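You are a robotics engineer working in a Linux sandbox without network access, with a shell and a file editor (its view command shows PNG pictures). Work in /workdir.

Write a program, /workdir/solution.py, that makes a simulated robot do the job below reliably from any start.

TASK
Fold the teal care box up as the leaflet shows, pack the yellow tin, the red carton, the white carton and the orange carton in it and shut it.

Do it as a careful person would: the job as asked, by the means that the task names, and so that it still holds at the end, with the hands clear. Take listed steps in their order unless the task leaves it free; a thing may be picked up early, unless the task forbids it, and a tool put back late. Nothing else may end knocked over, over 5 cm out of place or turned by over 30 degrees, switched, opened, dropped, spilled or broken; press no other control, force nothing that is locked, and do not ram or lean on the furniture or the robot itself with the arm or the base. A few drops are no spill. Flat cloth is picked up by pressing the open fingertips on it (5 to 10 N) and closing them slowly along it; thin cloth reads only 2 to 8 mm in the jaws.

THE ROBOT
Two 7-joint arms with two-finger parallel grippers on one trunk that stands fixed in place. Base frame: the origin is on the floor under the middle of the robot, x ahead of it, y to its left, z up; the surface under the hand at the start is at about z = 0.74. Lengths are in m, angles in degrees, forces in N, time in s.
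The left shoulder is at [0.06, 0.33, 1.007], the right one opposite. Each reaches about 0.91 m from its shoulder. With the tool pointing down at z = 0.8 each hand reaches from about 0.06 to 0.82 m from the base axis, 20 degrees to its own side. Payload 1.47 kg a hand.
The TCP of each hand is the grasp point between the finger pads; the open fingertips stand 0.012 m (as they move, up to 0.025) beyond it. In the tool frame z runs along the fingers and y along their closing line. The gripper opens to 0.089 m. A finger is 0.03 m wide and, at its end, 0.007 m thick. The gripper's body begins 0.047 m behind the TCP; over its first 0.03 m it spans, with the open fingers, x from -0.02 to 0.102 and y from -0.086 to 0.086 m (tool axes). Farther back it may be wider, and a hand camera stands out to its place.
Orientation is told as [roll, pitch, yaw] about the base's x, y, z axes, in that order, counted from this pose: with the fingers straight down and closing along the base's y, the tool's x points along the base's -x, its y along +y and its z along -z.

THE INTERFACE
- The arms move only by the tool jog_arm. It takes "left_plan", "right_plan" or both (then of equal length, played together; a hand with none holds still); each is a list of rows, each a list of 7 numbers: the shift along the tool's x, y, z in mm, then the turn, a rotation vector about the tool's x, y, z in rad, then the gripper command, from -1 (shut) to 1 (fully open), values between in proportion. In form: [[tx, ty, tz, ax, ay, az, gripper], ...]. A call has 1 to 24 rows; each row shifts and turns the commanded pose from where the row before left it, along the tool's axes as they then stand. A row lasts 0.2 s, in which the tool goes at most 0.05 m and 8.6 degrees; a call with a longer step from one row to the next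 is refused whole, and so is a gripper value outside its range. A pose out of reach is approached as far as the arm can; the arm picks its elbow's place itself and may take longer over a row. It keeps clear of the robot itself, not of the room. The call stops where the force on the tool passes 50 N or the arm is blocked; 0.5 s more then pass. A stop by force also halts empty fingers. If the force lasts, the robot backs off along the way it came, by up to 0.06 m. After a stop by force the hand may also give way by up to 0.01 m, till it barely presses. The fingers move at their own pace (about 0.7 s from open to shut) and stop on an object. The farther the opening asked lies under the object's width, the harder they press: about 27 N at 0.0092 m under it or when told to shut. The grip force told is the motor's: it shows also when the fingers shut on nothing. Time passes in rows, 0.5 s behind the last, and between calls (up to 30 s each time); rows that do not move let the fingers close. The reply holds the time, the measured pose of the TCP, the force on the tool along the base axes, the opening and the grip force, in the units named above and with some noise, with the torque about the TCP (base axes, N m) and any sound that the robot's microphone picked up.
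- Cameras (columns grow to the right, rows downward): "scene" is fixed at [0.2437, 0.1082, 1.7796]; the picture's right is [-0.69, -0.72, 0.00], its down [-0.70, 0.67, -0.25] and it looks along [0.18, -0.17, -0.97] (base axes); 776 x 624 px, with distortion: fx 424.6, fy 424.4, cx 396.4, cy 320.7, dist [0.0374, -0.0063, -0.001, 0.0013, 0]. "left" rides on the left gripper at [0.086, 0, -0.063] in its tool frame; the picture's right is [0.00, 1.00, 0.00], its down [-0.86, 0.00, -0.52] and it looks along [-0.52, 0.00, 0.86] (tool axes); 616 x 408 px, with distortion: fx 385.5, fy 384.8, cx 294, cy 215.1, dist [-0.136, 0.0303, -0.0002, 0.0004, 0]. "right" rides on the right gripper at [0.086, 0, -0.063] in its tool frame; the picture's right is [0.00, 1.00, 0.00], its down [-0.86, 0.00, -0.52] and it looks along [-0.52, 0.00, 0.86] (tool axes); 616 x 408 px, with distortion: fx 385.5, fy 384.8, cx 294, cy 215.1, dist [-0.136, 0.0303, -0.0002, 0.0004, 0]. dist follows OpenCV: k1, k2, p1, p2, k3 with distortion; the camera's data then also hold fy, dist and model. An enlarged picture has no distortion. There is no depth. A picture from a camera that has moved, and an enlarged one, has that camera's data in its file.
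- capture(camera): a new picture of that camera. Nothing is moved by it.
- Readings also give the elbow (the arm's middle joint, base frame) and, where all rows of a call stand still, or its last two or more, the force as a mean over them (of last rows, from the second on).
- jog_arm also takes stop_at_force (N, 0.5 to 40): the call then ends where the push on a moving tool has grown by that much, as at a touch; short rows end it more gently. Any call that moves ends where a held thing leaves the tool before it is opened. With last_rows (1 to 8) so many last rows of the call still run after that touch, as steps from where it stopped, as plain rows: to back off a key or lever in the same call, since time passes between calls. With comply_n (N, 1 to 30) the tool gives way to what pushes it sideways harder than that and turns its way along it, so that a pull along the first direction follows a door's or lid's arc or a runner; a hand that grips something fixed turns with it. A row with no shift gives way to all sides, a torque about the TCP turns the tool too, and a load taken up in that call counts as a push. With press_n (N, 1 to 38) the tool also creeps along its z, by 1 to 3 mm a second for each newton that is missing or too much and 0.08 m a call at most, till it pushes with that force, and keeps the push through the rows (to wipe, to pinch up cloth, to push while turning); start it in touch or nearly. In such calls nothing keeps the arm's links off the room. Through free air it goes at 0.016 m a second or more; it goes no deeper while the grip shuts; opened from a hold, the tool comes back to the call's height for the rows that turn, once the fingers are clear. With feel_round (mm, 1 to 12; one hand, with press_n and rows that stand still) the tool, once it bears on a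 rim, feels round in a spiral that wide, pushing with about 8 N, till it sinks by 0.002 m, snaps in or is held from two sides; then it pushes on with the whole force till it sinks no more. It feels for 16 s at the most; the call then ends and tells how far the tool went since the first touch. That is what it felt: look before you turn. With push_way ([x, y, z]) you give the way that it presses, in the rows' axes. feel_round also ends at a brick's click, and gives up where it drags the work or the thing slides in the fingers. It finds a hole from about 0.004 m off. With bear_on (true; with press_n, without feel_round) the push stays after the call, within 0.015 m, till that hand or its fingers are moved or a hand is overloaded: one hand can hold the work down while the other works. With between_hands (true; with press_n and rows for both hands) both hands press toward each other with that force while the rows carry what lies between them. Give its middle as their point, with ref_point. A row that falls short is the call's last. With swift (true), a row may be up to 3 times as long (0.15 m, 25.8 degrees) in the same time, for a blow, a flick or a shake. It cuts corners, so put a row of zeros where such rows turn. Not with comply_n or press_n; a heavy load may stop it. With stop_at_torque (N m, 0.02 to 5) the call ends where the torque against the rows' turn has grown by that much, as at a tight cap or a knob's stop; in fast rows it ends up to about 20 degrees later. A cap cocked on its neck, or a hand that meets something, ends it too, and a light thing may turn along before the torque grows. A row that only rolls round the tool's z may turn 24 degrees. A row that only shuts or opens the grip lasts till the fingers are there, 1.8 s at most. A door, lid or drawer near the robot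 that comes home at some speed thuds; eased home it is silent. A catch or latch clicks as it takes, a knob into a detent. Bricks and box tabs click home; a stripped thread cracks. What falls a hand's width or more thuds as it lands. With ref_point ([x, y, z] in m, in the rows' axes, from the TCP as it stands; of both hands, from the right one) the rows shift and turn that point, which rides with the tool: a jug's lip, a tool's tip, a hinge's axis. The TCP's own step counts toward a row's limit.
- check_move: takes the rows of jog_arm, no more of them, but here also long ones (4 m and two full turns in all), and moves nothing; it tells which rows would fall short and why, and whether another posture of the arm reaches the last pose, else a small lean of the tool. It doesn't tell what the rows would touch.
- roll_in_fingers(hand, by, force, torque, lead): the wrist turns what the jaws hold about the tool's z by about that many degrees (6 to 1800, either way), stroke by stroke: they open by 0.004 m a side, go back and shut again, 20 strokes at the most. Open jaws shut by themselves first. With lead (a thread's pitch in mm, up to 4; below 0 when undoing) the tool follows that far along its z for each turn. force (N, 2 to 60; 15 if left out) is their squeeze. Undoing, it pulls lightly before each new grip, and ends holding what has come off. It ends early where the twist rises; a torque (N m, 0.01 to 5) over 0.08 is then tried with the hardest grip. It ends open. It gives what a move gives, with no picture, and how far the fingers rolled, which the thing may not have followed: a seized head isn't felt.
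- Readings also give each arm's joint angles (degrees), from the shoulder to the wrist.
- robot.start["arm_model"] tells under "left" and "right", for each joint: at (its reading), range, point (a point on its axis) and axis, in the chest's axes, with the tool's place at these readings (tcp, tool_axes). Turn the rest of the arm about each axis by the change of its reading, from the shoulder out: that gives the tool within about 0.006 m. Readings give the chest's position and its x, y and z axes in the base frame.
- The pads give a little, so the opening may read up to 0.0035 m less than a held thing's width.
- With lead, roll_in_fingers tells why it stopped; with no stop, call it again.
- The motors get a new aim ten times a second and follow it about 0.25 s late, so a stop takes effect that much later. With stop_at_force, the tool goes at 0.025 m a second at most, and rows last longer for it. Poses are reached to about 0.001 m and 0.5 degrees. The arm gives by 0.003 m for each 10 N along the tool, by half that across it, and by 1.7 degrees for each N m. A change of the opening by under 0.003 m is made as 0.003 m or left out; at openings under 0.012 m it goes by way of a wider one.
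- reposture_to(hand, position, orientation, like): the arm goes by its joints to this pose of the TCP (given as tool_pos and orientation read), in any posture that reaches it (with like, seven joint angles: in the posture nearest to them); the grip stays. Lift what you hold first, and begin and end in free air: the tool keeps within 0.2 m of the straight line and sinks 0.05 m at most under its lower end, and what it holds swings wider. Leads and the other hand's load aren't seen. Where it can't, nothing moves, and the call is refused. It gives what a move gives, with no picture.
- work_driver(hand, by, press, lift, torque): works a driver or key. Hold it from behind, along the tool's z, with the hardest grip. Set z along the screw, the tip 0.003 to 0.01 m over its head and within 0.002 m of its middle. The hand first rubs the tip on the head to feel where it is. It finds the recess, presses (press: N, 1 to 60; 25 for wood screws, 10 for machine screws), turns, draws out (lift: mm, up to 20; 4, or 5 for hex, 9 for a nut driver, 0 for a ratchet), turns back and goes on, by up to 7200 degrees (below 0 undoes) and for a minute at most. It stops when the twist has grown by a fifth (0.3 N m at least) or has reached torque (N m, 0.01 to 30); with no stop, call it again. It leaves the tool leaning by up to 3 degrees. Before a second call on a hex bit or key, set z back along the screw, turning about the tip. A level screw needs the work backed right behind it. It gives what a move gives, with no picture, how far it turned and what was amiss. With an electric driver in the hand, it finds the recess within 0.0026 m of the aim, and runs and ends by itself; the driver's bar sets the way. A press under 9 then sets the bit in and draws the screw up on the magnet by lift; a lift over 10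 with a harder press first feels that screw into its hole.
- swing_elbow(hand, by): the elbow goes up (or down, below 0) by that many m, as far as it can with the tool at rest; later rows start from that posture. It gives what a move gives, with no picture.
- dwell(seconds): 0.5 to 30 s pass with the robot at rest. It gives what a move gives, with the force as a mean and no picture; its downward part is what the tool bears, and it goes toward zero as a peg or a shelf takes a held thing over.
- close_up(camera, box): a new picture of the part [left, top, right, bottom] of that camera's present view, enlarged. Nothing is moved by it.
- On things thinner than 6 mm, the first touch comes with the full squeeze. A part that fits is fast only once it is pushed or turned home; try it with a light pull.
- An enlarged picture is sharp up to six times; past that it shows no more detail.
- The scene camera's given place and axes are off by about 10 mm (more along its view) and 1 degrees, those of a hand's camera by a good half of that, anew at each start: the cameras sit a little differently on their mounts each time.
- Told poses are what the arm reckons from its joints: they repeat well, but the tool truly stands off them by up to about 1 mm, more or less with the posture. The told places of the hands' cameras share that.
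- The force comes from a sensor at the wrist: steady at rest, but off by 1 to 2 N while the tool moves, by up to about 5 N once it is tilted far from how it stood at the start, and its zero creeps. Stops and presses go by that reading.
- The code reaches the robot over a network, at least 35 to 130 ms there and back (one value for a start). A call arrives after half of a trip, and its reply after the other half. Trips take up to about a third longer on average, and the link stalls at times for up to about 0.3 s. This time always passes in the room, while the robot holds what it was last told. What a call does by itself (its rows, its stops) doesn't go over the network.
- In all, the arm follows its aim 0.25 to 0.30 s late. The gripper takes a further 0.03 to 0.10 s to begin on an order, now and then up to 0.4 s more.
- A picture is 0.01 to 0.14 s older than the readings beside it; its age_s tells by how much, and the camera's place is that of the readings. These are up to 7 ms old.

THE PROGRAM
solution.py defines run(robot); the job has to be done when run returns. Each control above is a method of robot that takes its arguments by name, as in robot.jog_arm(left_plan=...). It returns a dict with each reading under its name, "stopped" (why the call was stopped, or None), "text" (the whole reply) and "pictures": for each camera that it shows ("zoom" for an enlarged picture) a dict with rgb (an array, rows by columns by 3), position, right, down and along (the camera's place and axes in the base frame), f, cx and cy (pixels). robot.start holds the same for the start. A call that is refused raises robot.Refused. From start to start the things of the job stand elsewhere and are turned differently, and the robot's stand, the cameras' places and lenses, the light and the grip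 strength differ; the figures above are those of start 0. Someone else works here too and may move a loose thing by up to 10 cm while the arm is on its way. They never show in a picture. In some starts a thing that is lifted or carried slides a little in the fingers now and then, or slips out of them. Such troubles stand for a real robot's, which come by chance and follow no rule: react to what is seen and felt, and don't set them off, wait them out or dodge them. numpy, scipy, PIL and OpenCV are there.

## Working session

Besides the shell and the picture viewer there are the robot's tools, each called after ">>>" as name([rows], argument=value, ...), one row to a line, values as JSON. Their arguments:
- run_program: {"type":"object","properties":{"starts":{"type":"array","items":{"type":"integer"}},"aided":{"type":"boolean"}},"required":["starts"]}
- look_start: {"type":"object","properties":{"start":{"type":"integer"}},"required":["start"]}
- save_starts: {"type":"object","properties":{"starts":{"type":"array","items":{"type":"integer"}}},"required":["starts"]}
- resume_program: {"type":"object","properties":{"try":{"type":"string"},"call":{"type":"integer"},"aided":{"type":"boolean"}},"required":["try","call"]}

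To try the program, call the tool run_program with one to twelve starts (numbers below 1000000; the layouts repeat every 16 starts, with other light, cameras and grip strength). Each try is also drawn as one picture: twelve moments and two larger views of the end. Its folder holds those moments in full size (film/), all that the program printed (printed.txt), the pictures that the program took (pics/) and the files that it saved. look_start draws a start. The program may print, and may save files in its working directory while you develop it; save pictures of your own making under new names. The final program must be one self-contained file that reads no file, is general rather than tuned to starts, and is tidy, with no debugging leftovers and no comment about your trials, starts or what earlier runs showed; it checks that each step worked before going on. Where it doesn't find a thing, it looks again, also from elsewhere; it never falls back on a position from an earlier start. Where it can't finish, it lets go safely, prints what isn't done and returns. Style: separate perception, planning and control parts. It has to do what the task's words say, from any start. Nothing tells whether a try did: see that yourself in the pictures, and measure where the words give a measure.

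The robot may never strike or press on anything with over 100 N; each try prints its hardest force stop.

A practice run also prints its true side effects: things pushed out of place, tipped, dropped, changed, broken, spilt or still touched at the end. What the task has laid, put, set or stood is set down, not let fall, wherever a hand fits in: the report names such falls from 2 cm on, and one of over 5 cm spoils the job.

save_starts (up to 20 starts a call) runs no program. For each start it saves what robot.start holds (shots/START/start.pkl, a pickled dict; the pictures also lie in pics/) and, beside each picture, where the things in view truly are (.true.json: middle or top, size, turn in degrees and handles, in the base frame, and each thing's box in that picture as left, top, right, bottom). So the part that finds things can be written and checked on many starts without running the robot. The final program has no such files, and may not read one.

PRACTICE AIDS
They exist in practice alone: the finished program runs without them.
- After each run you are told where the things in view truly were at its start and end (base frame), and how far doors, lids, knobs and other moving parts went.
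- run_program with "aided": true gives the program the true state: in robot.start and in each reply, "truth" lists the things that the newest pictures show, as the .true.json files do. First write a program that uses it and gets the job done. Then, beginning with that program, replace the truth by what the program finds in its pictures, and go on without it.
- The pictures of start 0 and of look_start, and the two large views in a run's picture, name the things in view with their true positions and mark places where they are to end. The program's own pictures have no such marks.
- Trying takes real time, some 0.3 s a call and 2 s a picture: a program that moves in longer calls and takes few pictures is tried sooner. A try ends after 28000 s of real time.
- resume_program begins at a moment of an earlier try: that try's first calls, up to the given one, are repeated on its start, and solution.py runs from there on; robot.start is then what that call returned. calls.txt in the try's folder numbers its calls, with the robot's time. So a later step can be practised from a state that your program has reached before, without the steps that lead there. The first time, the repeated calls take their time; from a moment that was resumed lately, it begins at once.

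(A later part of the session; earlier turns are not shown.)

```bash
cd /workdir; ls; ls src dev; wc -l src/*.py
```

```text
dev
pics
runs
shots
solution.py
src
start0
dev:
build.py
e1.py
e2.py
e3.py
e4.py
fitk.py
geo.py
harness.py
kin.py
l
lib0.py
mont.py
ortho.py
outline.py
rdlog.py
reach.py
true_poses.npy
x1.py
x2.py
x3.py
x4.py
x5.py
x6.py
x7.py
x8.py
x9.py

src:
a_base.py
c_control.py
d_plan.py
e_job.py
  102 src/a_base.py
  186 src/c_control.py
  107 src/d_plan.py
  179 src/e_job.py
  574 total
```

```bash
cd /workdir; cat src/a_base.py src/c_control.py
```

```text
"""Fold the care box, pack it and shut it.

Parts: geometry and the box's measures, perception (Eyes), control (Arms), planning (paths in the box's frame)
and the job itself (Job). World lengths are in m; lengths in the box's frame are in mm.
"""
import re
from collections import namedtuple

import cv2
import numpy as np
from scipy.optimize import least_squares
from scipy.spatial.transform import Rotation

HANDS = ("left", "right")
X, Y, UP = np.eye(3)
TOOL_DOWN = np.diag([-1.0, 1.0, -1.0])
FULL_OPEN = 88.7


class Trouble(Exception):
    """A step that could not be done."""


def vec(*values):
    return np.array(values, float)


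def unit(v):
    v = np.asarray(v, float)
    return v / np.linalg.norm(v)


def sind(angle):
    return np.sin(np.radians(angle))


def cosd(angle):
    return np.cos(np.radians(angle))


def wrap(angle, period=360.0):
    return (angle + period / 2) % period - period / 2


def turn(axis, angle):
    return Rotation.from_rotvec(unit(axis) * np.radians(angle)).as_matrix()


def rotvec(matrix):
    return Rotation.from_matrix(matrix).as_rotvec()


def tool_axes(along, camera_side):
    """The tool's axes, from the way the fingers point and the side that the hand camera is on."""
    z = unit(along)
    x = unit(camera_side - z * (z @ camera_side))
    return np.column_stack([x, np.cross(z, x), z])


def leaning(towards, angle):
    """The way the fingers point when the hand, tips down, leans by that angle towards a level direction."""
    return -unit(towards) * sind(angle) - UP * cosd(angle)


def fingertip_reach(opening):
    """How far the fingertips stand beyond the TCP at an opening (mm): the fingers swing on links."""
    return np.sqrt(55.0 ** 2 - (opening / 2 - 9.0) ** 2) - 29.7


# A pose of a hand: TCP (m), tool axes, opening (mm), and the force (N) that it is to exert at a point (m).
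Pose = namedtuple("Pose", "position axes opening force point", defaults=(None, None))


class BoxFrame:
    """Origin under the middle of the box's floor, y towards the lid, x away from the robot, z up, in mm.

    The box and the robot are both symmetric, so the frame is simply mirrored when the lid lies to the right.
    """

    def __init__(self, centre, yaw, table):
        self.origin = vec(centre[0], centre[1], table)
        self.yaw = wrap(yaw)
        self.side = 1.0 if abs(self.yaw) < 90 else -1.0
        self.axes = turn(UP, yaw) @ np.diag([self.side, 1.0, 1.0])

    def world(self, point):
        return self.origin + np.asarray(point, float) @ self.axes.T / 1000

    def local(self, point):
        return (np.asarray(point, float) - self.origin) @ self.axes * 1000


# The blank's measures (mm): creases, free edges and the card's half thickness.
HALF_CARD = 1.5
SIDE_CREASE, SIDE_WIDTH = 101.5, 51.0
EAR_CREASE = 78.2
END_CREASE, WALL_HEIGHT = 81.6, 51.0
ROLL_WIDTH, INNER_HEIGHT = 6.7, 49.3
LID_CREASE, LID_LENGTH = 132.6, 153.0
WING_CREASE, WING_WIDTH = 97.0, 43.5
FLAP_CREASE, FLAP_WIDTH = 285.6, 43.5


# ---------------------------------------------------------------------------------------------------------------
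# Control
# ---------------------------------------------------------------------------------------------------------------

class Kinematics:
    """One arm's chain: places of its joints, inverse kinematics and how it gives under load."""

    JOINT_STIFFNESS = vec(1000, 1050, 850, 850, 800, 650, 650)   # N m / rad
    TOOL_GIVE = vec(0.15, 0.15, 0.3) / 1000   # m / N
    TOOL_TWIST = np.radians(1.7)   # rad / (N m)

    def __init__(self, start, hand):
        model = start["arm_model"][hand]
        chest, axes = np.array(start["chest position"]), np.array(start["chest axes"]).T
        self.zero = np.radians(model["at"])
        self.limits = np.radians(model["range"])
        self.points = np.array(model["point"]) @ axes.T + chest
        self.axes = np.array([unit(axes @ a) for a in model["axis"]])
        self.tcp = axes @ np.array(model["tcp"]) + chest
        self.tool = Rotation.from_matrix(axes @ np.array(model["tool_axes"]).T).as_matrix()
        self.skew = [np.cross(np.eye(3), a) for a in self.axes]

    def forward(self, joints):
        """TCP, tool axes, a point on each joint's axis and the Jacobian."""
        rot, shift, points, axes = np.eye(3), np.zeros(3), [], []
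        for angle, point, axis, skew in zip(joints - self.zero, self.points, self.axes, self.skew):
            step = np.eye(3) + np.sin(angle) * skew + (1 - np.cos(angle)) * skew @ skew
            points.append(rot @ point + shift)
            axes.append(rot @ axis)
            shift = shift + rot @ (point - step @ point)
            rot = rot @ step
        tcp, points, axes = rot @ self.tcp + shift, np.array(points), np.array(axes)
        return tcp, rot @ self.tool, points, np.vstack([np.cross(axes, tcp - points).T, axes.T])

    def inverse(self, pose, seed, steps=40):
        """The joint angles for a pose, near the seed, and the distance that is left."""
        joints, weights = np.array(seed, float), vec(1, 1, 1, 0.3, 0.3, 0.3)
        for _ in range(steps):
            tcp, axes, _, jacobian = self.forward(joints)
            error = np.r_[pose.position - tcp, rotvec(pose.axes @ axes.T)] * weights
            miss = np.linalg.norm(error)
            if miss < 5e-4:
                break
            jacobian = jacobian * weights[:, None]
            joints += jacobian.T @ np.linalg.solve(jacobian @ jacobian.T + 3e-4 * np.eye(6), error * min(1, 0.1 / miss))
            joints = np.clip(joints, *self.limits.T)
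        return joints, miss

    def aim(self, pose, joints):
        """What to ask of the springy arm so that it stands in the pose while exerting the pose's force."""
        if pose.force is None:
            return pose
        jacobian = self.forward(self.inverse(pose, joints, 6)[0])[3]
        wrench = np.r_[pose.force, np.cross(pose.point - pose.position, pose.force)]
        give = jacobian @ (jacobian.T @ wrench / self.JOINT_STIFFNESS)
        give += np.r_[pose.axes @ (pose.force @ pose.axes * self.TOOL_GIVE), wrench[3:] * self.TOOL_TWIST]
        return Pose(pose.position + give[:3], Rotation.from_rotvec(give[3:]).as_matrix() @ pose.axes, pose.opening)


class Arms:
    """Moves both hands through poses in the base frame and keeps the newest readings."""

    ROWS_PER_CALL = 24
    HOME_JOINTS = vec(20, 10, 0, 95, 0, 70, 0)

    def __init__(self, robot):
        self.robot = robot
        self.state = dict(robot.start)
        self.chain = {hand: Kinematics(robot.start, hand) for hand in HANDS}
        self.aims = {hand: self.pose(hand) for hand in HANDS}
        self.loads = {}
        self.clicks = 0

    def call(self, name, **arguments):
        reply = getattr(self.robot, name)(**arguments)
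        self.state.update(reply)
        self.clicks += str(reply.get("heard", "")).count("click")
        return reply

    def pose(self, hand):
        axes = Rotation.from_euler("xyz", self.state[hand + "_orientation"], degrees=True).as_matrix() @ TOOL_DOWN
        return Pose(np.array(self.state[hand + "_tool_pos"]), axes, self.opening(hand))

    def opening(self, hand):
        return float(np.clip(self.state[hand + "_gripper_width"] * 1000, 0, FULL_OPEN))

    def force(self, hand):
        """The force on the tool."""
        return np.array(self.state[hand + "_ft_force"])

    def joints(self, hand):
        return np.radians(self.state[hand + "_joint angles"])

    def reposture(self, hand, pose):
        """Goes to a pose in free air, into the elbow-up posture that leaves the wrist most room to turn."""
        chain = self.chain[hand]
        found = [chain.inverse(pose, np.radians(self.HOME_JOINTS + vec(0, 0, 0, 0, 0, 0, roll)))
                 for roll in (-110, 0, 110)]
        like = min(found, key=lambda f: 1000 * f[1] + np.abs(f[0][[2, 4, 6]]).sum())[0]
        angles = Rotation.from_matrix(pose.axes @ TOOL_DOWN).as_euler("xyz", degrees=True)
        self.call("reposture_to", hand=hand, position=pose.position.tolist(), orientation=angles.tolist(),
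                  like=np.degrees(like).tolist())
        self.aims[hand] = pose._replace(opening=self.aims[hand].opening, force=None)

    def follow(self, paths, step=45.0, rest=0, carrying=False, **options):
        """Plays lists of poses, one list for each hand named, at most `step` mm a row.

        Tells if it ended early, by a touch that was asked for or because the thing carried left the fingers.
        Card that springs out from between the fingers stops a call too; then the path is taken up again.
        """
        plans, stops = self._rows(paths, step / 1000, rest), 0
        self.loads.update(dict.fromkeys(paths))
        while any(plans.values()):
            part = {hand + "_plan": self._relative(hand, plan[:self.ROWS_PER_CALL]) for hand, plan in plans.items()}
            reply = self.call("jog_arm", **part, **options)
            why = reply["stopped"] or ""
            if any("out of reach" in key for key in reply):
                self._settle(paths)
                raise Trouble("a pose was out of the arm's reach")
            if not why:
                plans = {hand: plan[self.ROWS_PER_CALL:] for hand, plan in plans.items()}
                continue
            self._settle(HANDS)
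            lost, stops = "left the tool" in why, stops + 1
            if stops > 8 or not lost and "stop_at_force" not in options:
                raise Trouble("the arm met something: " + why)
            for hand, load in list(self.loads.items()):
                if load:
                    self.move(hand, load, step=8)
            if carrying or not lost:
                return True
            row = int(re.search(r"row (\d+)", why).group(1))
            plans = {hand: plan[min(row, len(plan) - 1):] for hand, plan in plans.items()}
            lead = self._rows({hand: plan[:1] for hand, plan in plans.items()}, min(step, 12) / 1000, 0)
            plans = {hand: lead[hand] + plan[1:] for hand, plan in plans.items()}
        self.loads.update({hand: path[-1] for hand, path in paths.items() if path[-1].force is not None})
        return False

    def _settle(self, hands):
        """After a stop the robot takes the measured pose for the commanded one."""
        for hand in hands:
            self.aims[hand] = self.pose(hand)._replace(opening=self.aims[hand].opening)

    def move(self, hand, *poses, **options):
        return self.follow({hand: poses}, **options)

    def steer(self, hand, poses, most=0.01):
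        """Goes through poses one by one, each time making up for what the arm gave under its load at the last."""
        for pose in poses:
            give = self.aims[hand].position - self.pose(hand).position
            give *= min(1.0, most / max(np.linalg.norm(give), 1e-9))
            self.move(hand, Pose(pose.position + give, pose.axes, pose.opening), step=10)

    def feel(self, hand, pose, force=3.0, step=4.0):
        """Goes slowly towards a pose and tells if the hand touched something on the way."""
        return self.move(hand, pose, step=step, stop_at_force=force)

    def _rows(self, paths, step, rest):
        count = max(len(path) for path in paths.values())
        last = {hand: self.aims[hand] for hand in paths}
        plans = {hand: [] for hand in paths}
        for index in range(count):
            goals = {hand: self.chain[hand].aim(path[min(index, len(path) - 1)], self.joints(hand))
                     for hand, path in paths.items()}
            turns = {hand: rotvec(last[hand].axes.T @ goals[hand].axes) for hand in paths}
            rows = int(np.ceil(max(1e-3, *(np.linalg.norm(goals[h].position - last[h].position) / step for h in paths),
                                   *(np.linalg.norm(t) / np.radians(8.4) for t in turns.values()))))
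            for hand, goal in goals.items():
                begin = last[hand]
                plans[hand] += [Pose(begin.position + (goal.position - begin.position) * part,
                                     begin.axes @ Rotation.from_rotvec(turns[hand] * part).as_matrix(), goal.opening)
                                for part in np.arange(1, rows + 1) / rows]
            last = goals
        return {hand: plan + plan[-1:] * rest for hand, plan in plans.items()}

    def _relative(self, hand, poses):
        rows = []
        for pose in poses:
            last = self.aims[hand]
            rows.append([*(last.axes.T @ (pose.position - last.position) * 1000).tolist(),
                         *rotvec(last.axes.T @ pose.axes).tolist(),
                         float(np.clip(2 * pose.opening / FULL_OPEN - 1, -1, 1))])
            self.aims[hand] = pose
        return rows
```

```bash
cd /workdir; cat src/d_plan.py src/e_job.py
```

```text
# ---------------------------------------------------------------------------------------------------------------
# Planning: paths of the fingers in the box's frame
# ---------------------------------------------------------------------------------------------------------------

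class Fingers:
    """One way of holding the hand, and the fingertip that does the work.

    With `finger` (the side that it is on) the working point is the lower edge of that finger's pad; without, it is
    the middle between the tips.
    """

    HALF_WIDTH = 15.0
    PROFILE = [(0.0, 0.0), (4.0, 0.0), (7.0, 3.0), (13.0, 10.0)]   # (behind the pad, above the tip)

    def __init__(self, along, camera_side, opening=0.0, finger=None):
        self.along, self.camera_side, self.opening, self.finger = along, camera_side, opening, finger
        wide, across, _ = tool_axes(along, camera_side).T
        backs = [across, -across] if finger is None else [across * np.sign(across @ finger)]
        self.offset = along * fingertip_reach(opening) + np.mean(backs, axis=0) * opening / 2
        self.corners = np.array([wide * w + back * b - along * h for w in (-self.HALF_WIDTH, self.HALF_WIDTH)
                                 for back in backs for b, h in self.PROFILE])

    def opened(self, opening):
        return Fingers(self.along, self.camera_side, opening, self.finger)

    def extent(self, way):
        """How far the fingertip stands out from its working point in a direction."""
        return (self.corners @ way).max()

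    def at(self, box, point, force=None):
        return Pose(box.world(point - self.offset), tool_axes(box.axes @ self.along, box.axes @ self.camera_side),
                    self.opening, None if force is None else box.axes @ force, box.world(point))

    def point(self, box, pose):
        return box.local(pose.position) + self.offset


class Fold:
    """A panel on its crease: `out` is the way that it lies unfolded, `up` the way that it stands at 90 degrees."""

    def __init__(self, crease, out, up, width, moment):
        self.crease, self.out, self.up, self.width = crease, out, up, width
        self.moment = moment   # N mm: what the crease resists with

    def radial(self, angle):
        return self.out * cosd(angle) + self.up * sind(angle)

    def onwards(self, angle):
        return self.radial(angle + 90)

    def outside(self, gap, height):
        """A point beyond the free edge of the panel as it lies flat, at a height over the table."""
        return self.crease + self.out * (self.width + gap) + UP * (height - HALF_CARD)

    def contact(self, fingers, angle, overlap):
        """Where the fingertip is when it reaches that far past the free edge and just touches the panel."""
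        onwards = self.onwards(angle)
        if fingers.along @ onwards < 0 and fingers.along @ self.out < 0 and angle < 90:
            side = unit(self.onwards(0) - fingers.along * (fingers.along @ self.onwards(0)))
            edge = self.crease + self.radial(angle) * self.width - onwards * HALF_CARD
            return edge + fingers.along * overlap - side * fingers.extent(side)
        return self.face(fingers, angle, self.width - overlap)

    def face(self, fingers, angle, radius):
        """Where the fingertip is when it touches the panel's outer face."""
        onwards = self.onwards(angle)
        return self.crease + self.radial(angle) * radius - onwards * (HALF_CARD + fingers.extent(onwards))

    def push(self, angle, radius):
        return self.onwards(angle) * self.moment / radius

    def prising(self, box, fingers, contact, angle, grip):
        """From a touch on the flat panel's edge: press on that edge, and take it up along its arc by friction."""
        hinge = contact - self.out * self.width
        path = [fingers.at(box, contact, -self.out * grip)]
        for a in np.linspace(0, angle, 9)[1:]:
            bent = min(1.0, a / 20)
            path.append(fingers.at(box, hinge + self.radial(a) * self.width,
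                                   -self.radial(a) * grip + self.push(a, self.width) * bent))
        return path

    def folding(self, box, fingers, first, last, overlap, grip=0.0):
        """Takes the panel along its arc, the fingertip first under its edge and then on its outer face."""
        return [fingers.at(box, self.contact(fingers, a, overlap),
                           self.push(a, self.width - overlap) * min(1.0, (a - first) / 25)
                           - self.radial(a) * grip * max(0.0, 1 - a / 60))
                for a in arc(first, last)]

    def angle_at(self, fingers, point):
        """The panel's angle when its outer face lies against the fingertip."""
        arms = point + fingers.corners - self.crease
        reach, height = arms @ self.out, arms @ self.up
        return (np.degrees(np.arctan2(height, reach) + np.arcsin(HALF_CARD / np.hypot(reach, height)))).max()


def arc(first, last, step=9.0):
    return np.linspace(first, last, int(np.ceil(abs(last - first) / step)) + 1)


def flat_fold(x, y, out, width, moment=190.0):
    return Fold(vec(x, y, HALF_CARD), out, UP, width, moment)


def outer_pad(fold, camera_side, lean=3.5):
    """The open gripper with its outer finger's pad towards a panel's edge; the lean keeps the other finger clear."""
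    return Fingers(leaning(fold.out, lean), camera_side, FULL_OPEN, fold.out)

# ---------------------------------------------------------------------------------------------------------------
# The job
# ---------------------------------------------------------------------------------------------------------------

class Job:
    def __init__(self, robot):
        self.arms = Arms(robot)
        self.box = None

    @property
    def lid_hand(self):
        return "left" if self.box.side > 0 else "right"

    @property
    def front_hand(self):
        return "right" if self.box.side > 0 else "left"

    def own_side(self, hand):
        return Y if hand == self.lid_hand else -Y

    def tip_height(self, pose):
        """The height (mm) of the lower fingertip over the table."""
        return (self.box.local(pose.position)[2] + pose.axes[2, 2] * fingertip_reach(pose.opening)
                - abs(pose.axes[2, 1]) * pose.opening / 2)

    def raised(self, pose, height):
        """The pose, unloaded, with the fingertips at least at that height."""
        rise = max(0.0, height - self.tip_height(pose))
        return Pose(pose.position + UP * rise / 1000, pose.axes, pose.opening)

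    def route(self, hand, pose, height=75.0):
        """Up, across and down to a pose."""
        return self.leaving(hand, height) + [self.raised(pose, height)] * int(self.tip_height(pose) < height - 5) + [pose]

    def leaving(self, hand, height):
        """Takes the load off the hand, and only then lifts it."""
        here, path = self.arms.aims[hand], []
        if self.arms.loads.get(hand):
            here = self.arms.pose(hand)._replace(opening=here.opening)
            path = [here, here, self.raised(here, self.tip_height(here) + 4)]
        return path + [self.raised(here, height)] * 2 * int(self.tip_height(here) < height - 5)

    def travel(self, hand, pose, height=75.0):
        return self.arms.move(hand, *self.route(hand, pose, height))

    def tip(self, hand, fingers):
        return fingers.point(self.box, self.arms.pose(hand))

    def resistance(self, hand, way):
        """How hard the hand pushes in a direction of the box's frame."""
        return -self.arms.force(hand) @ self.box.axes @ way

    def holder(self, hand, lean=22.0, camera_side=X):
        return Fingers(leaning(self.own_side(hand), lean), camera_side)

    def hold(self, hand, x, y, press, lean=22.0, camera_side=X, height=75.0):
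        """Holds the card down on the table, leaning to the hand's own side to leave room for the other."""
        fingers = self.holder(hand, lean, camera_side)
        spot = vec(x, y, 2 * HALF_CARD + fingers.extent(-UP) - 0.6)
        self.travel(hand, fingers.at(self.box, spot + UP * 4), height)
        self.arms.move(hand, fingers.at(self.box, spot), fingers.at(self.box, spot, -UP * press), step=6)
        if self.resistance(hand, -UP) < press / 2:
            raise Trouble("found nothing to hold down")

    def let_go(self, hand, height=75.0):
        self.arms.move(hand, *self.leaving(hand, height) or [self.arms.aims[hand]])

    def meet_edge(self, hand, fold, fingers, grip):
        """Slides the fingertip over the table up to a flat panel's edge and presses on it. Tells where that is."""
        box, arms = self.box, self.arms
        self.travel(hand, fingers.at(box, fold.outside(6, 4)))
        arms.move(hand, fingers.at(box, fold.outside(6, -0.5), -UP * 3), step=6)
        height = self.tip(hand, fingers)[2]
        for gap in (0, -3, -6):
            arms.move(hand, fingers.at(box, fold.outside(gap, height), -UP * 2 - fold.out * grip), step=5)
            if self.resistance(hand, -fold.out) > grip / 2:
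                return self.tip(hand, fingers)
        raise Trouble("did not meet the panel's edge")

    def prise(self, hand, fold, fingers, angle, grip):
        """Lifts a panel that lies flat on the table far enough for it to keep a bend. Tells if the edge stayed on."""
        contact = self.meet_edge(hand, fold, fingers, grip)
        self.arms.move(hand, *fold.prising(self.box, fingers, contact, angle, grip))
        return self.resistance(hand, -fold.radial(angle - 20)) > 3.0

    def fold_over(self, hand, fold, overhangs, most, press):
        """Folds a side or a wing from flat to well past upright, so that it stands when it has sprung back."""
        box, arms = self.box, self.arms
        fingers = outer_pad(fold, self.own_side(hand))
        if overhangs:
            scoop = outer_pad(fold, self.own_side(hand), 12)
            self.travel(hand, scoop.at(box, fold.outside(8, -8)))
            path = fold.folding(box, scoop, 0, 45, 12, 6) + fold.folding(box, fingers, 0, most - 10, 11)[6:]
        else:
            if not self.prise(hand, fold, fingers, 45, 14):
                raise Trouble("the edge slipped off the finger")
            arms.move(hand, fingers.at(box, fold.outside(6, 36)), fingers.at(box, fold.outside(6, 4)))
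            path = fold.folding(box, fingers, 18, most - 10, 11, 6)
        arms.move(hand, *path)
        arms.move(hand, fingers.at(box, fold.contact(fingers, most, 11), fold.onwards(most - 5) * press), step=4)
        self.angle = fold.angle_at(fingers, self.tip(hand, fingers))
        arms.move(hand, *[fingers.at(box, fold.contact(fingers, a, 11)) for a in arc(most - 15, 70, 20)])

    def fold_ear(self, hand, x, y):
        """Sweeps an ear round with the inner finger and pinches it flat against the side."""
        box, arms = self.box, self.arms
        fold = Fold(vec(x * SIDE_CREASE, y * EAR_CREASE, 20), y * Y, -x * X, 59, 60)
        along = leaning(y * Y, 28 if x > 0 < y else 12)

        def sweeping(angle, radius, outside):
            fingers = Fingers(turn(Y, x * np.interp(angle, [45, 135], [3, 0])) @ along, y * Y, 0.0, -x * X)
            point = fold.face(fingers, angle, radius) + UP * np.interp(angle, [30, 90], [-7, 0])
            return fingers.opened(max(0.0, outside - x * point[0])).at(box, point)

        path = [sweeping(angle, np.interp(angle, [30, 90, 160], [54, 44, 33]), np.interp(angle, [130, 160], [120, 108]))
                for angle in arc(-28, 160 if y > 0 else 152, 15)]
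        arms.move(hand, *self.route(hand, path[0], 80), *path[1:])
        self.pinch = None
        if y < 0:
            return arms.move(hand, *[sweeping(angle, 36, 120) for angle in (135, 115, 95, 75, 60)])
        fingers, middle = Fingers(along, y * Y), vec(x * 100, y * 46, 22)
        arms.move(hand, fingers.at(box, middle), rest=2)
        self.pinch = arms.opening(hand)
        arms.move(hand, *[fingers.opened(34).at(box, middle)] * 3, *[sweeping(angle, 30, 120) for angle in (135, 115, 95, 70)])

    def crease_roll(self):
        box, arms, hand = self.box, self.arms, self.front_hand
        inner = flat_fold(0, -136, -Y, 52.7, 220)
        pad = outer_pad(inner, X)
        if not self.prise(hand, inner, pad, 60, 11):
            raise Trouble("the edge slipped off the finger")
        arms.move(hand, pad.at(box, self.tip(hand, pad) - Y * 35), pad.at(box, inner.outside(8, 10)))
        path = []
        for angle in arc(20, 155):
            fingers = Fingers(leaning(-Y, np.interp(angle, [60, 140], [3.5, -10])), X, np.interp(angle, [60, 120], [FULL_OPEN, 50]), -Y)
            point = inner.contact(fingers, angle, np.interp(angle, [50, 90], [7, 13]))
            path.append(fingers.at(box, point, inner.push(angle, 45) * min(1.0, (angle - 20) / 25)
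                                   - inner.radial(angle) * np.interp(angle, [20, 60, 90, 120], [8, 6, 2, 0])))
        arms.move(hand, *path)
        arms.move(hand, fingers.at(box, vec(0, -112, 45)), fingers.at(box, vec(0, -135, 60)), pad.at(box, vec(0, -175, 62)))

    def raise_front(self):
        box, arms, hand = self.box, self.arms, self.front_hand
        wall = flat_fold(0, -END_CREASE, -Y, 57, 220)
        fingers = Fingers(leaning(-Y, 30), X, FULL_OPEN, -Y)
        arms.move(hand, fingers.at(box, vec(0, -175, 30)), fingers.at(box, vec(0, -152, 3)))
        arms.move(hand, fingers.at(box, vec(0, -147, 0.5)), fingers.at(box, vec(0, -136, 0.5), Y * 5), step=6)
        path = [fingers.at(box, wall.contact(fingers, angle, np.interp(angle, [5, 60], [5, 15])),
                           wall.push(angle, 50) * min(1.0, angle / 25) - wall.radial(angle) * np.interp(angle, [5, 50], [5, 0]))
                for angle in arc(10, 78)]
        arms.move(hand, *path)

    def roll_inner(self):
        box, arms, hand = self.box, self.arms, self.front_hand
        top = vec(0, -83.4, 52)
        arms.steer(hand, [Fingers(leaning(-Y, lean), X, opening, -Y).at(box, vec(0, y, z)) for lean, opening, y, z in (
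            (57, 85, -86, 42), (57, 48, -86, 41), (45, 50, -85.5, 38), (36, 51, -85.5, 35), (30, 50, -85.5, 31), (24, 46, -85, 26),
            (14, 39, -84.5, 23), (3, 29, -84, 21), (-3, 19, -85, 21))], 0.006)
        arms.move(hand, Fingers(-UP, X, 10).at(box, vec(0, -78.2, 22))._replace(opening=0.0), rest=1)
        self.pinch = arms.opening(hand)
        fingers = Fingers(-UP, X)
        arms.move(hand, fingers.opened(36).at(box, vec(0, -78.2, 22)), rest=2)
        arms.move(hand, fingers.opened(36).at(box, vec(0, -78.2, 66)), fingers.at(box, vec(0, -77, 66)), rest=2)
        arms.move(hand, fingers.at(box, vec(0, -77, 54.5)), fingers.at(box, vec(0, -77, 54.2), -UP * 20), step=4, rest=1)
        arms.move(hand, fingers.at(box, vec(0, -77, 75)))

    def drag(self, target):
        box, arms = self.box, self.arms
        spots = {self.front_hand: vec(-30, -30, 3.4), self.lid_hand: vec(-30, 200, 3.4)}
        fingers = {hand: self.holder(hand, 15) for hand in HANDS}
        arms.follow({hand: [fingers[hand].at(box, spots[hand] + UP * up) for up in (80, 4)] for hand in HANDS})
        arms.follow({hand: [fingers[hand].at(box, spots[hand], -UP * press) for press in (0, 12)] for hand in HANDS}, step=6)
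        path = {}
        for hand in HANDS:
            way = unit(box.local(target.world(spots[hand])) - spots[hand])
            path[hand] = [fingers[hand].at(target, spots[hand] + way * 3, -UP * 12 + way * 5)]
        arms.follow(path, step=8)
        arms.follow({hand: [fingers[hand].at(target, spots[hand] + UP * up) for up in (2, 80)] for hand in HANDS})
```

```bash
cd /workdir; cat dev/harness.py dev/build.py dev/x9.py dev/x7.py dev/x8.py dev/mont.py; cat dev/l; ls runs | tail -5; ls runs/040*/ runs/040*/pics | head -60
```

```text
# ======== dev harness ========
import pickle as _pk, base64 as _b64, traceback as _tb
np.set_printoptions(precision=1,suppress=True,linewidth=160)
import sys as _sys
_LOG=open('log.txt','w')
def say(*a): print(*a,file=_LOG,flush=True)
class _Spy:
    def __init__(s,robot,n): s.r=robot; s.start=robot.start; s.Refused=robot.Refused; s.n=n; s.log=[]; s.job=None; s.truth=robot.start.get('truth')
    def __getattr__(s,name):
        f=getattr(s.r,name)
        def g(**k):
            r=f(**k); s.n+=name!='check_move'
            if 'truth' in r: s.truth=r['truth']
            extra=[l for l in r['text'].split('\n') if not l.startswith(('left_','right_','chest','time','left joints','right joints')) and 'times; it' not in l and not l.startswith(('the things','truth'))]
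            extra=[l[:170] for l in extra if l.strip() and 'changed by as much' not in l and 'stops so far' not in l]
            if s.job and 'left_tool_pos' in r and name not in('capture','close_up'):
                s.job.arms.state.update(r); fr=_sys._getframe(1); names=[]
                while fr:
                    if fr.f_code.co_name not in('call','follow','move','experiment','run','travel','<module>') and isinstance(fr.f_locals.get('self'),(Job,Arms)): names.append(fr.f_code.co_name)
                    fr=fr.f_back
                rep(s.job,'<'.join(names[:2])+('!' if r['stopped'] else ''),*[h for h in HANDS if h+'_plan' in k or k.get('hand')==h])
                s.log.append((s.n,name,dict(s.job.arms.aims),{a:b for a,b in r.items() if a not in('pictures','text')}))
            if extra and name not in('capture','close_up'): say('   !',extra)
            return r
        return g
SHORT={'left side':'ls','right side':'rs','left front ear':'lfe','right front ear':'rfe','left back ear':'lbe','right back ear':'rbe','front wall':'fw','wall top':'wt','inner wall':'iw','back wall':'bw','lid':'lid','lid flap':'flap','left lid wing':'lw','right lid wing':'rw'}
def truth(job): return {t['name'].replace('teal care box ',''):t for t in (job.arms.robot.truth or [])}
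_last={}
def _f(v,n=1): return '['+' '.join(f'{x:.{n}f}' for x in v)+']'
def rep(job,tag,*hands):
    t=truth(job); b=t.get('teal care box'); s=f"{job.arms.robot.n} {job.arms.state['time']:.0f}s {tag}"
    if job.box:
        for h in hands:
            p=job.arms.pose(h); s+=f" |{'L' if h==job.lid_hand else 'F'} {_f(job.box.local(p.position+p.axes[:,2]*fingertip_reach(p.opening)/1000))} F{_f(job.box.axes.T@job.arms.force(h))} w{job.arms.opening(h):.0f}"
    s+=' |'
    for n,v in sorted(t.items()):
        if 'now' in v and abs(v['now']-_last.get(n,0))>1.2: s+=f" {SHORT[n]}={v['now']:.0f}"; _last[n]=v['now']
    if b and job.box:
        d=f" d{_f(job.box.local(b['centre'])[:2],0)} {wrap(b['yaw']-job.box.yaw):.0f}".replace('-0','0')+(f" tilt{b['tilt']}" if b['tilt'] else '')
        if d!=_last.get('d'): s+=d; _last['d']=d
    say(s)
def true_box(job):
    t=truth(job); b=t['teal care box']; pts=[(vec(0,0),b['centre'][:2])]
    for n,p in(('lid',(0,132.6)),('back wall',(0,81.6)),('front wall',(0,-81.6)),('left side',(-101.5,0)),('right side',(101.5,0)),('lid flap',(0,285.6)),('wall top',(0,-132.6))):
        if n in t and abs(t[n]['pivot'][2]-.7415)<.0016: pts.append((vec(*p)/1000,t[n]['pivot'][:2]))
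    f=lambda x: np.r_[np.concatenate([x[:2]+turn(UP,x[2])[:2,:2]@p-q for p,q in pts]),wrap(x[2]-b['yaw'])*.001]
    x=least_squares(f,[*b['centre'][:2],b['yaw']]).x
    return BoxFrame(x[:2],x[2],0.74)
def snap(job,point=(0,0,0),half=0.2):
    c=job.scene0; d=job.box.world(point)-c['position']; z=d@c['along']; u=c['cx']+c['f']*(d@c['right'])/z; v=c['cy']+c['f']*(d@c['down'])/z; w=c['f']*half/z
    job.arms.robot.close_up(camera='scene',box=[int(max(0,u-w)),int(max(0,v-w*.8)),int(min(775,u+w)),int(min(623,v+w*.8))])
def checkpoint(job,name):
    r=job.arms.robot; job.arms.robot=None; st=job.arms.state; job.arms.state={k:v for k,v in st.items() if k not in('pictures','text')}
    try: open(f'ck_{name}.pkl','wb').write(_pk.dumps((r.n,_plain(job))))
    except Exception as e: print('ck failed',e)
    job.arms.robot=r; say(f'== ck {name} call {r.n} t {st["time"]}')
def _plain(o):
    if isinstance(o,tuple) and hasattr(o,'_fields'): return ('@nt',type(o).__name__,[_plain(x) for x in o])
    if isinstance(o,dict): return {k:_plain(v) for k,v in o.items()}
    if isinstance(o,list): return [_plain(v) for v in o]
    if type(o).__name__ in globals() and isinstance(globals()[type(o).__name__],type) and hasattr(o,'__dict__'): return ('@ob',type(o).__name__,{k:_plain(v) for k,v in o.__dict__.items() if not(k=='arms' and type(o).__name__!='Job')})
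    return o
def _live(o):
    if isinstance(o,tuple) and len(o)==3 and isinstance(o[0],str) and o[0]=='@nt': return globals()[o[1]](*[_live(x) for x in o[2]])
    if isinstance(o,tuple) and len(o)==3 and isinstance(o[0],str) and o[0]=='@ob':
        x=object.__new__(globals()[o[1]]); x.__dict__.update({k:_live(v) for k,v in o[2].items()}); return x
    if isinstance(o,dict): return {k:_live(v) for k,v in o.items()}
    if isinstance(o,list): return [_live(v) for v in o]
    return o
def run(robot):
    if CK:
        n,j=_pk.loads(_b64.b64decode(CK)); job=_live(j); spy=_Spy(robot,n); job.arms.robot=spy
        if hasattr(job,'eyes'): job.eyes.arms=job.arms
    else:
        spy=_Spy(robot,0); job=Job(spy); job.scene0={k:v for k,v in robot.start['pictures']['scene'].items() if k!='rgb'}
    spy.job=job
    try: experiment(job)
    except Exception: print(_tb.format_exc()[-900:])
    open('log.pkl','wb').write(_pk.dumps(_plain([list(x) for x in spy.log])))
#!/usr/bin/env python3
# build.py final | build.py experiment.py [run_prefix checkpoint [run_prefix2 call]]
import sys,glob,base64,pickle
s=''.join(open(f).read() for f in sorted(glob.glob('/workdir/src/*.py')))
def find(run,name): return glob.glob(f'/workdir/runs/{run}*/**/{name}',recursive=True)[0]
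if sys.argv[1]!='final':
    ck=None
    if len(sys.argv)>2:
        f=find(sys.argv[2],f'ck_{sys.argv[3]}.pkl'); n,j=pickle.load(open(f,'rb'))
        if len(sys.argv)>4:
            n=int(sys.argv[5]); e=[e for e in pickle.load(open(find(sys.argv[4],'log.pkl'),'rb')) if e[0]<=n][-1]
            arms=j[2]['arms'][2]; arms['aims']=e[2]; arms['state'].update(e[3])
        ck=base64.b64encode(pickle.dumps((n,j))).decode(); print(f,'call',n)
    s+=open('/workdir/dev/harness.py').read()+f'\nCK={ck!r}\n'+open('/workdir/dev/'+sys.argv[1]).read()
compile(s,'solution.py','exec'); open('/workdir/solution.py','w').write(s)
def experiment(job):
    a=job.arms; job.box=true_box(job); F,L=job.front_hand,job.lid_hand
    job.hold(L,0,55,28,28,Y,20)
    job.crease_roll(); checkpoint(job,'creased')
    job.raise_front(); checkpoint(job,'front')
    job.roll_inner(); say('pinch',job.pinch,'clicks',a.clicks)
    job.box=B=true_box(job); checkpoint(job,'seated')
def chain(x,b,th=None):
    back=flat_fold(x,END_CREASE,Y,51,220)
    lid=Fold(back.crease+back.radial(b)*51,Y,UP,153,210)
    if th is None: return lid
    return Fold(lid.crease+lid.radial(b+th)*153,Y,UP,43.5,200)
def experiment(job):
    a=job.arms; job.box=B=true_box(job); F,L=job.front_hand,job.lid_hand
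    job.hold(F,-30,5,18)
    checkpoint(job,'pinned')
    fg=Fingers(leaning(-X,40),Y,0)
    job.travel(L,fg.at(B,vec(-155,215,-14)),40)
    a.move(L,fg.at(B,vec(-132,215,-14)))
    a.move(L,fg.at(B,vec(-128,214,6)))
    for b,th,s,x in((10,5,80,-118),(20,11,80,-112),(32,18,75,-108),(45,24,70,-100)):
        lid=chain(x,b); fg=Fingers(leaning(unit(-X*(45-b)+Y*(b-10)),45),Y*(45-b)+X*(b-10),0)
        a.move(L,fg.at(B,lid.face(fg,b+th,s)))
    for b,th,s,x in((56,26,55,-70),(66,24,35,-40),(78,20,15,-10),(85,18,5,0),(91,15,0,0)):
        lid=chain(x,b)
        a.move(L,fg.at(B,lid.face(fg,b+th,s),lid.onwards(b+th)*220*b/90/(s+51)))
    checkpoint(job,'up'); snap(job)
    for b in (75,60,45):
        lid=chain(0,b)
        a.move(L,fg.at(B,lid.face(fg,b+15,0)))
    a.move(L,fg.at(B,vec(0,230,40)),rest=3)
    checkpoint(job,'released'); snap(job)
def experiment(job):
    a=job.arms; job.box=true_box(job); F,L=job.front_hand,job.lid_hand
    for x in(-1,1): job.fold_ear(F,x,-1)
    job.hold(F,0,-38,25,25,-Y)
    for x in(-1,1): job.fold_ear(L,x,1); say(job.pinch)
    job.hold(L,0,38,25,25,Y,80)
    job.box=B=true_box(job); checkpoint(job,'ears')
    job.raise_front(); checkpoint(job,'front')
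    job.roll_inner(); say('pinch',job.pinch,'clicks',a.clicks)
    job.box=B=true_box(job); checkpoint(job,'seated')
import sys,glob,os
from PIL import Image,ImageDraw
# usage: mont.py run pattern cols width [indices]
run=sorted(glob.glob('/workdir/runs/*'),key=lambda s:int(os.path.basename(s).split('_')[0]))[int(sys.argv[1])] if sys.argv[1].startswith('-') else glob.glob('/workdir/runs/'+sys.argv[1]+'*')[0]
f=sorted(glob.glob(run+'/'+sys.argv[2]))
cols=int(sys.argv[3]);w=int(sys.argv[4])
if len(sys.argv)>5:
    a=sys.argv[5]
    f=f[slice(*[int(x) if x else None for x in a.split(':')])] if ':' in a else [f[int(i)] for i in a.split(',')]
ims=[Image.open(x).convert('RGB') for x in f]
ims=[i.resize((w,int(i.height*w/i.width)),Image.LANCZOS) for i in ims]
h=max(i.height for i in ims);rows=(len(ims)+cols-1)//cols
W=Image.new('RGB',(w*min(cols,len(ims)),h*rows))
for k,i in enumerate(ims):
    ImageDraw.Draw(i).text((3,3),os.path.basename(f[k]),fill=(255,255,0))
    W.paste(i,((k%cols)*w,(k//cols)*h))
W.save('/tmp/a.png');print(run,len(f),W.size)
#!/bin/bash
d=$(ls -d /workdir/runs/* | tail -${2:-1} | head -1); echo $d; cat $(find $d -name log.txt) | tail -n +${1:-1}
036_start3
037_start3
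038_start3
039_start3
040_start3
runs/040_start3/:
calls.txt
ck_creased.pkl
ck_front.pkl
ck_seated.pkl
film
film.png
log.pkl
log.txt
printed.txt
solution.pyls: cannot access 'runs/040*/pics': No such file or directory
```

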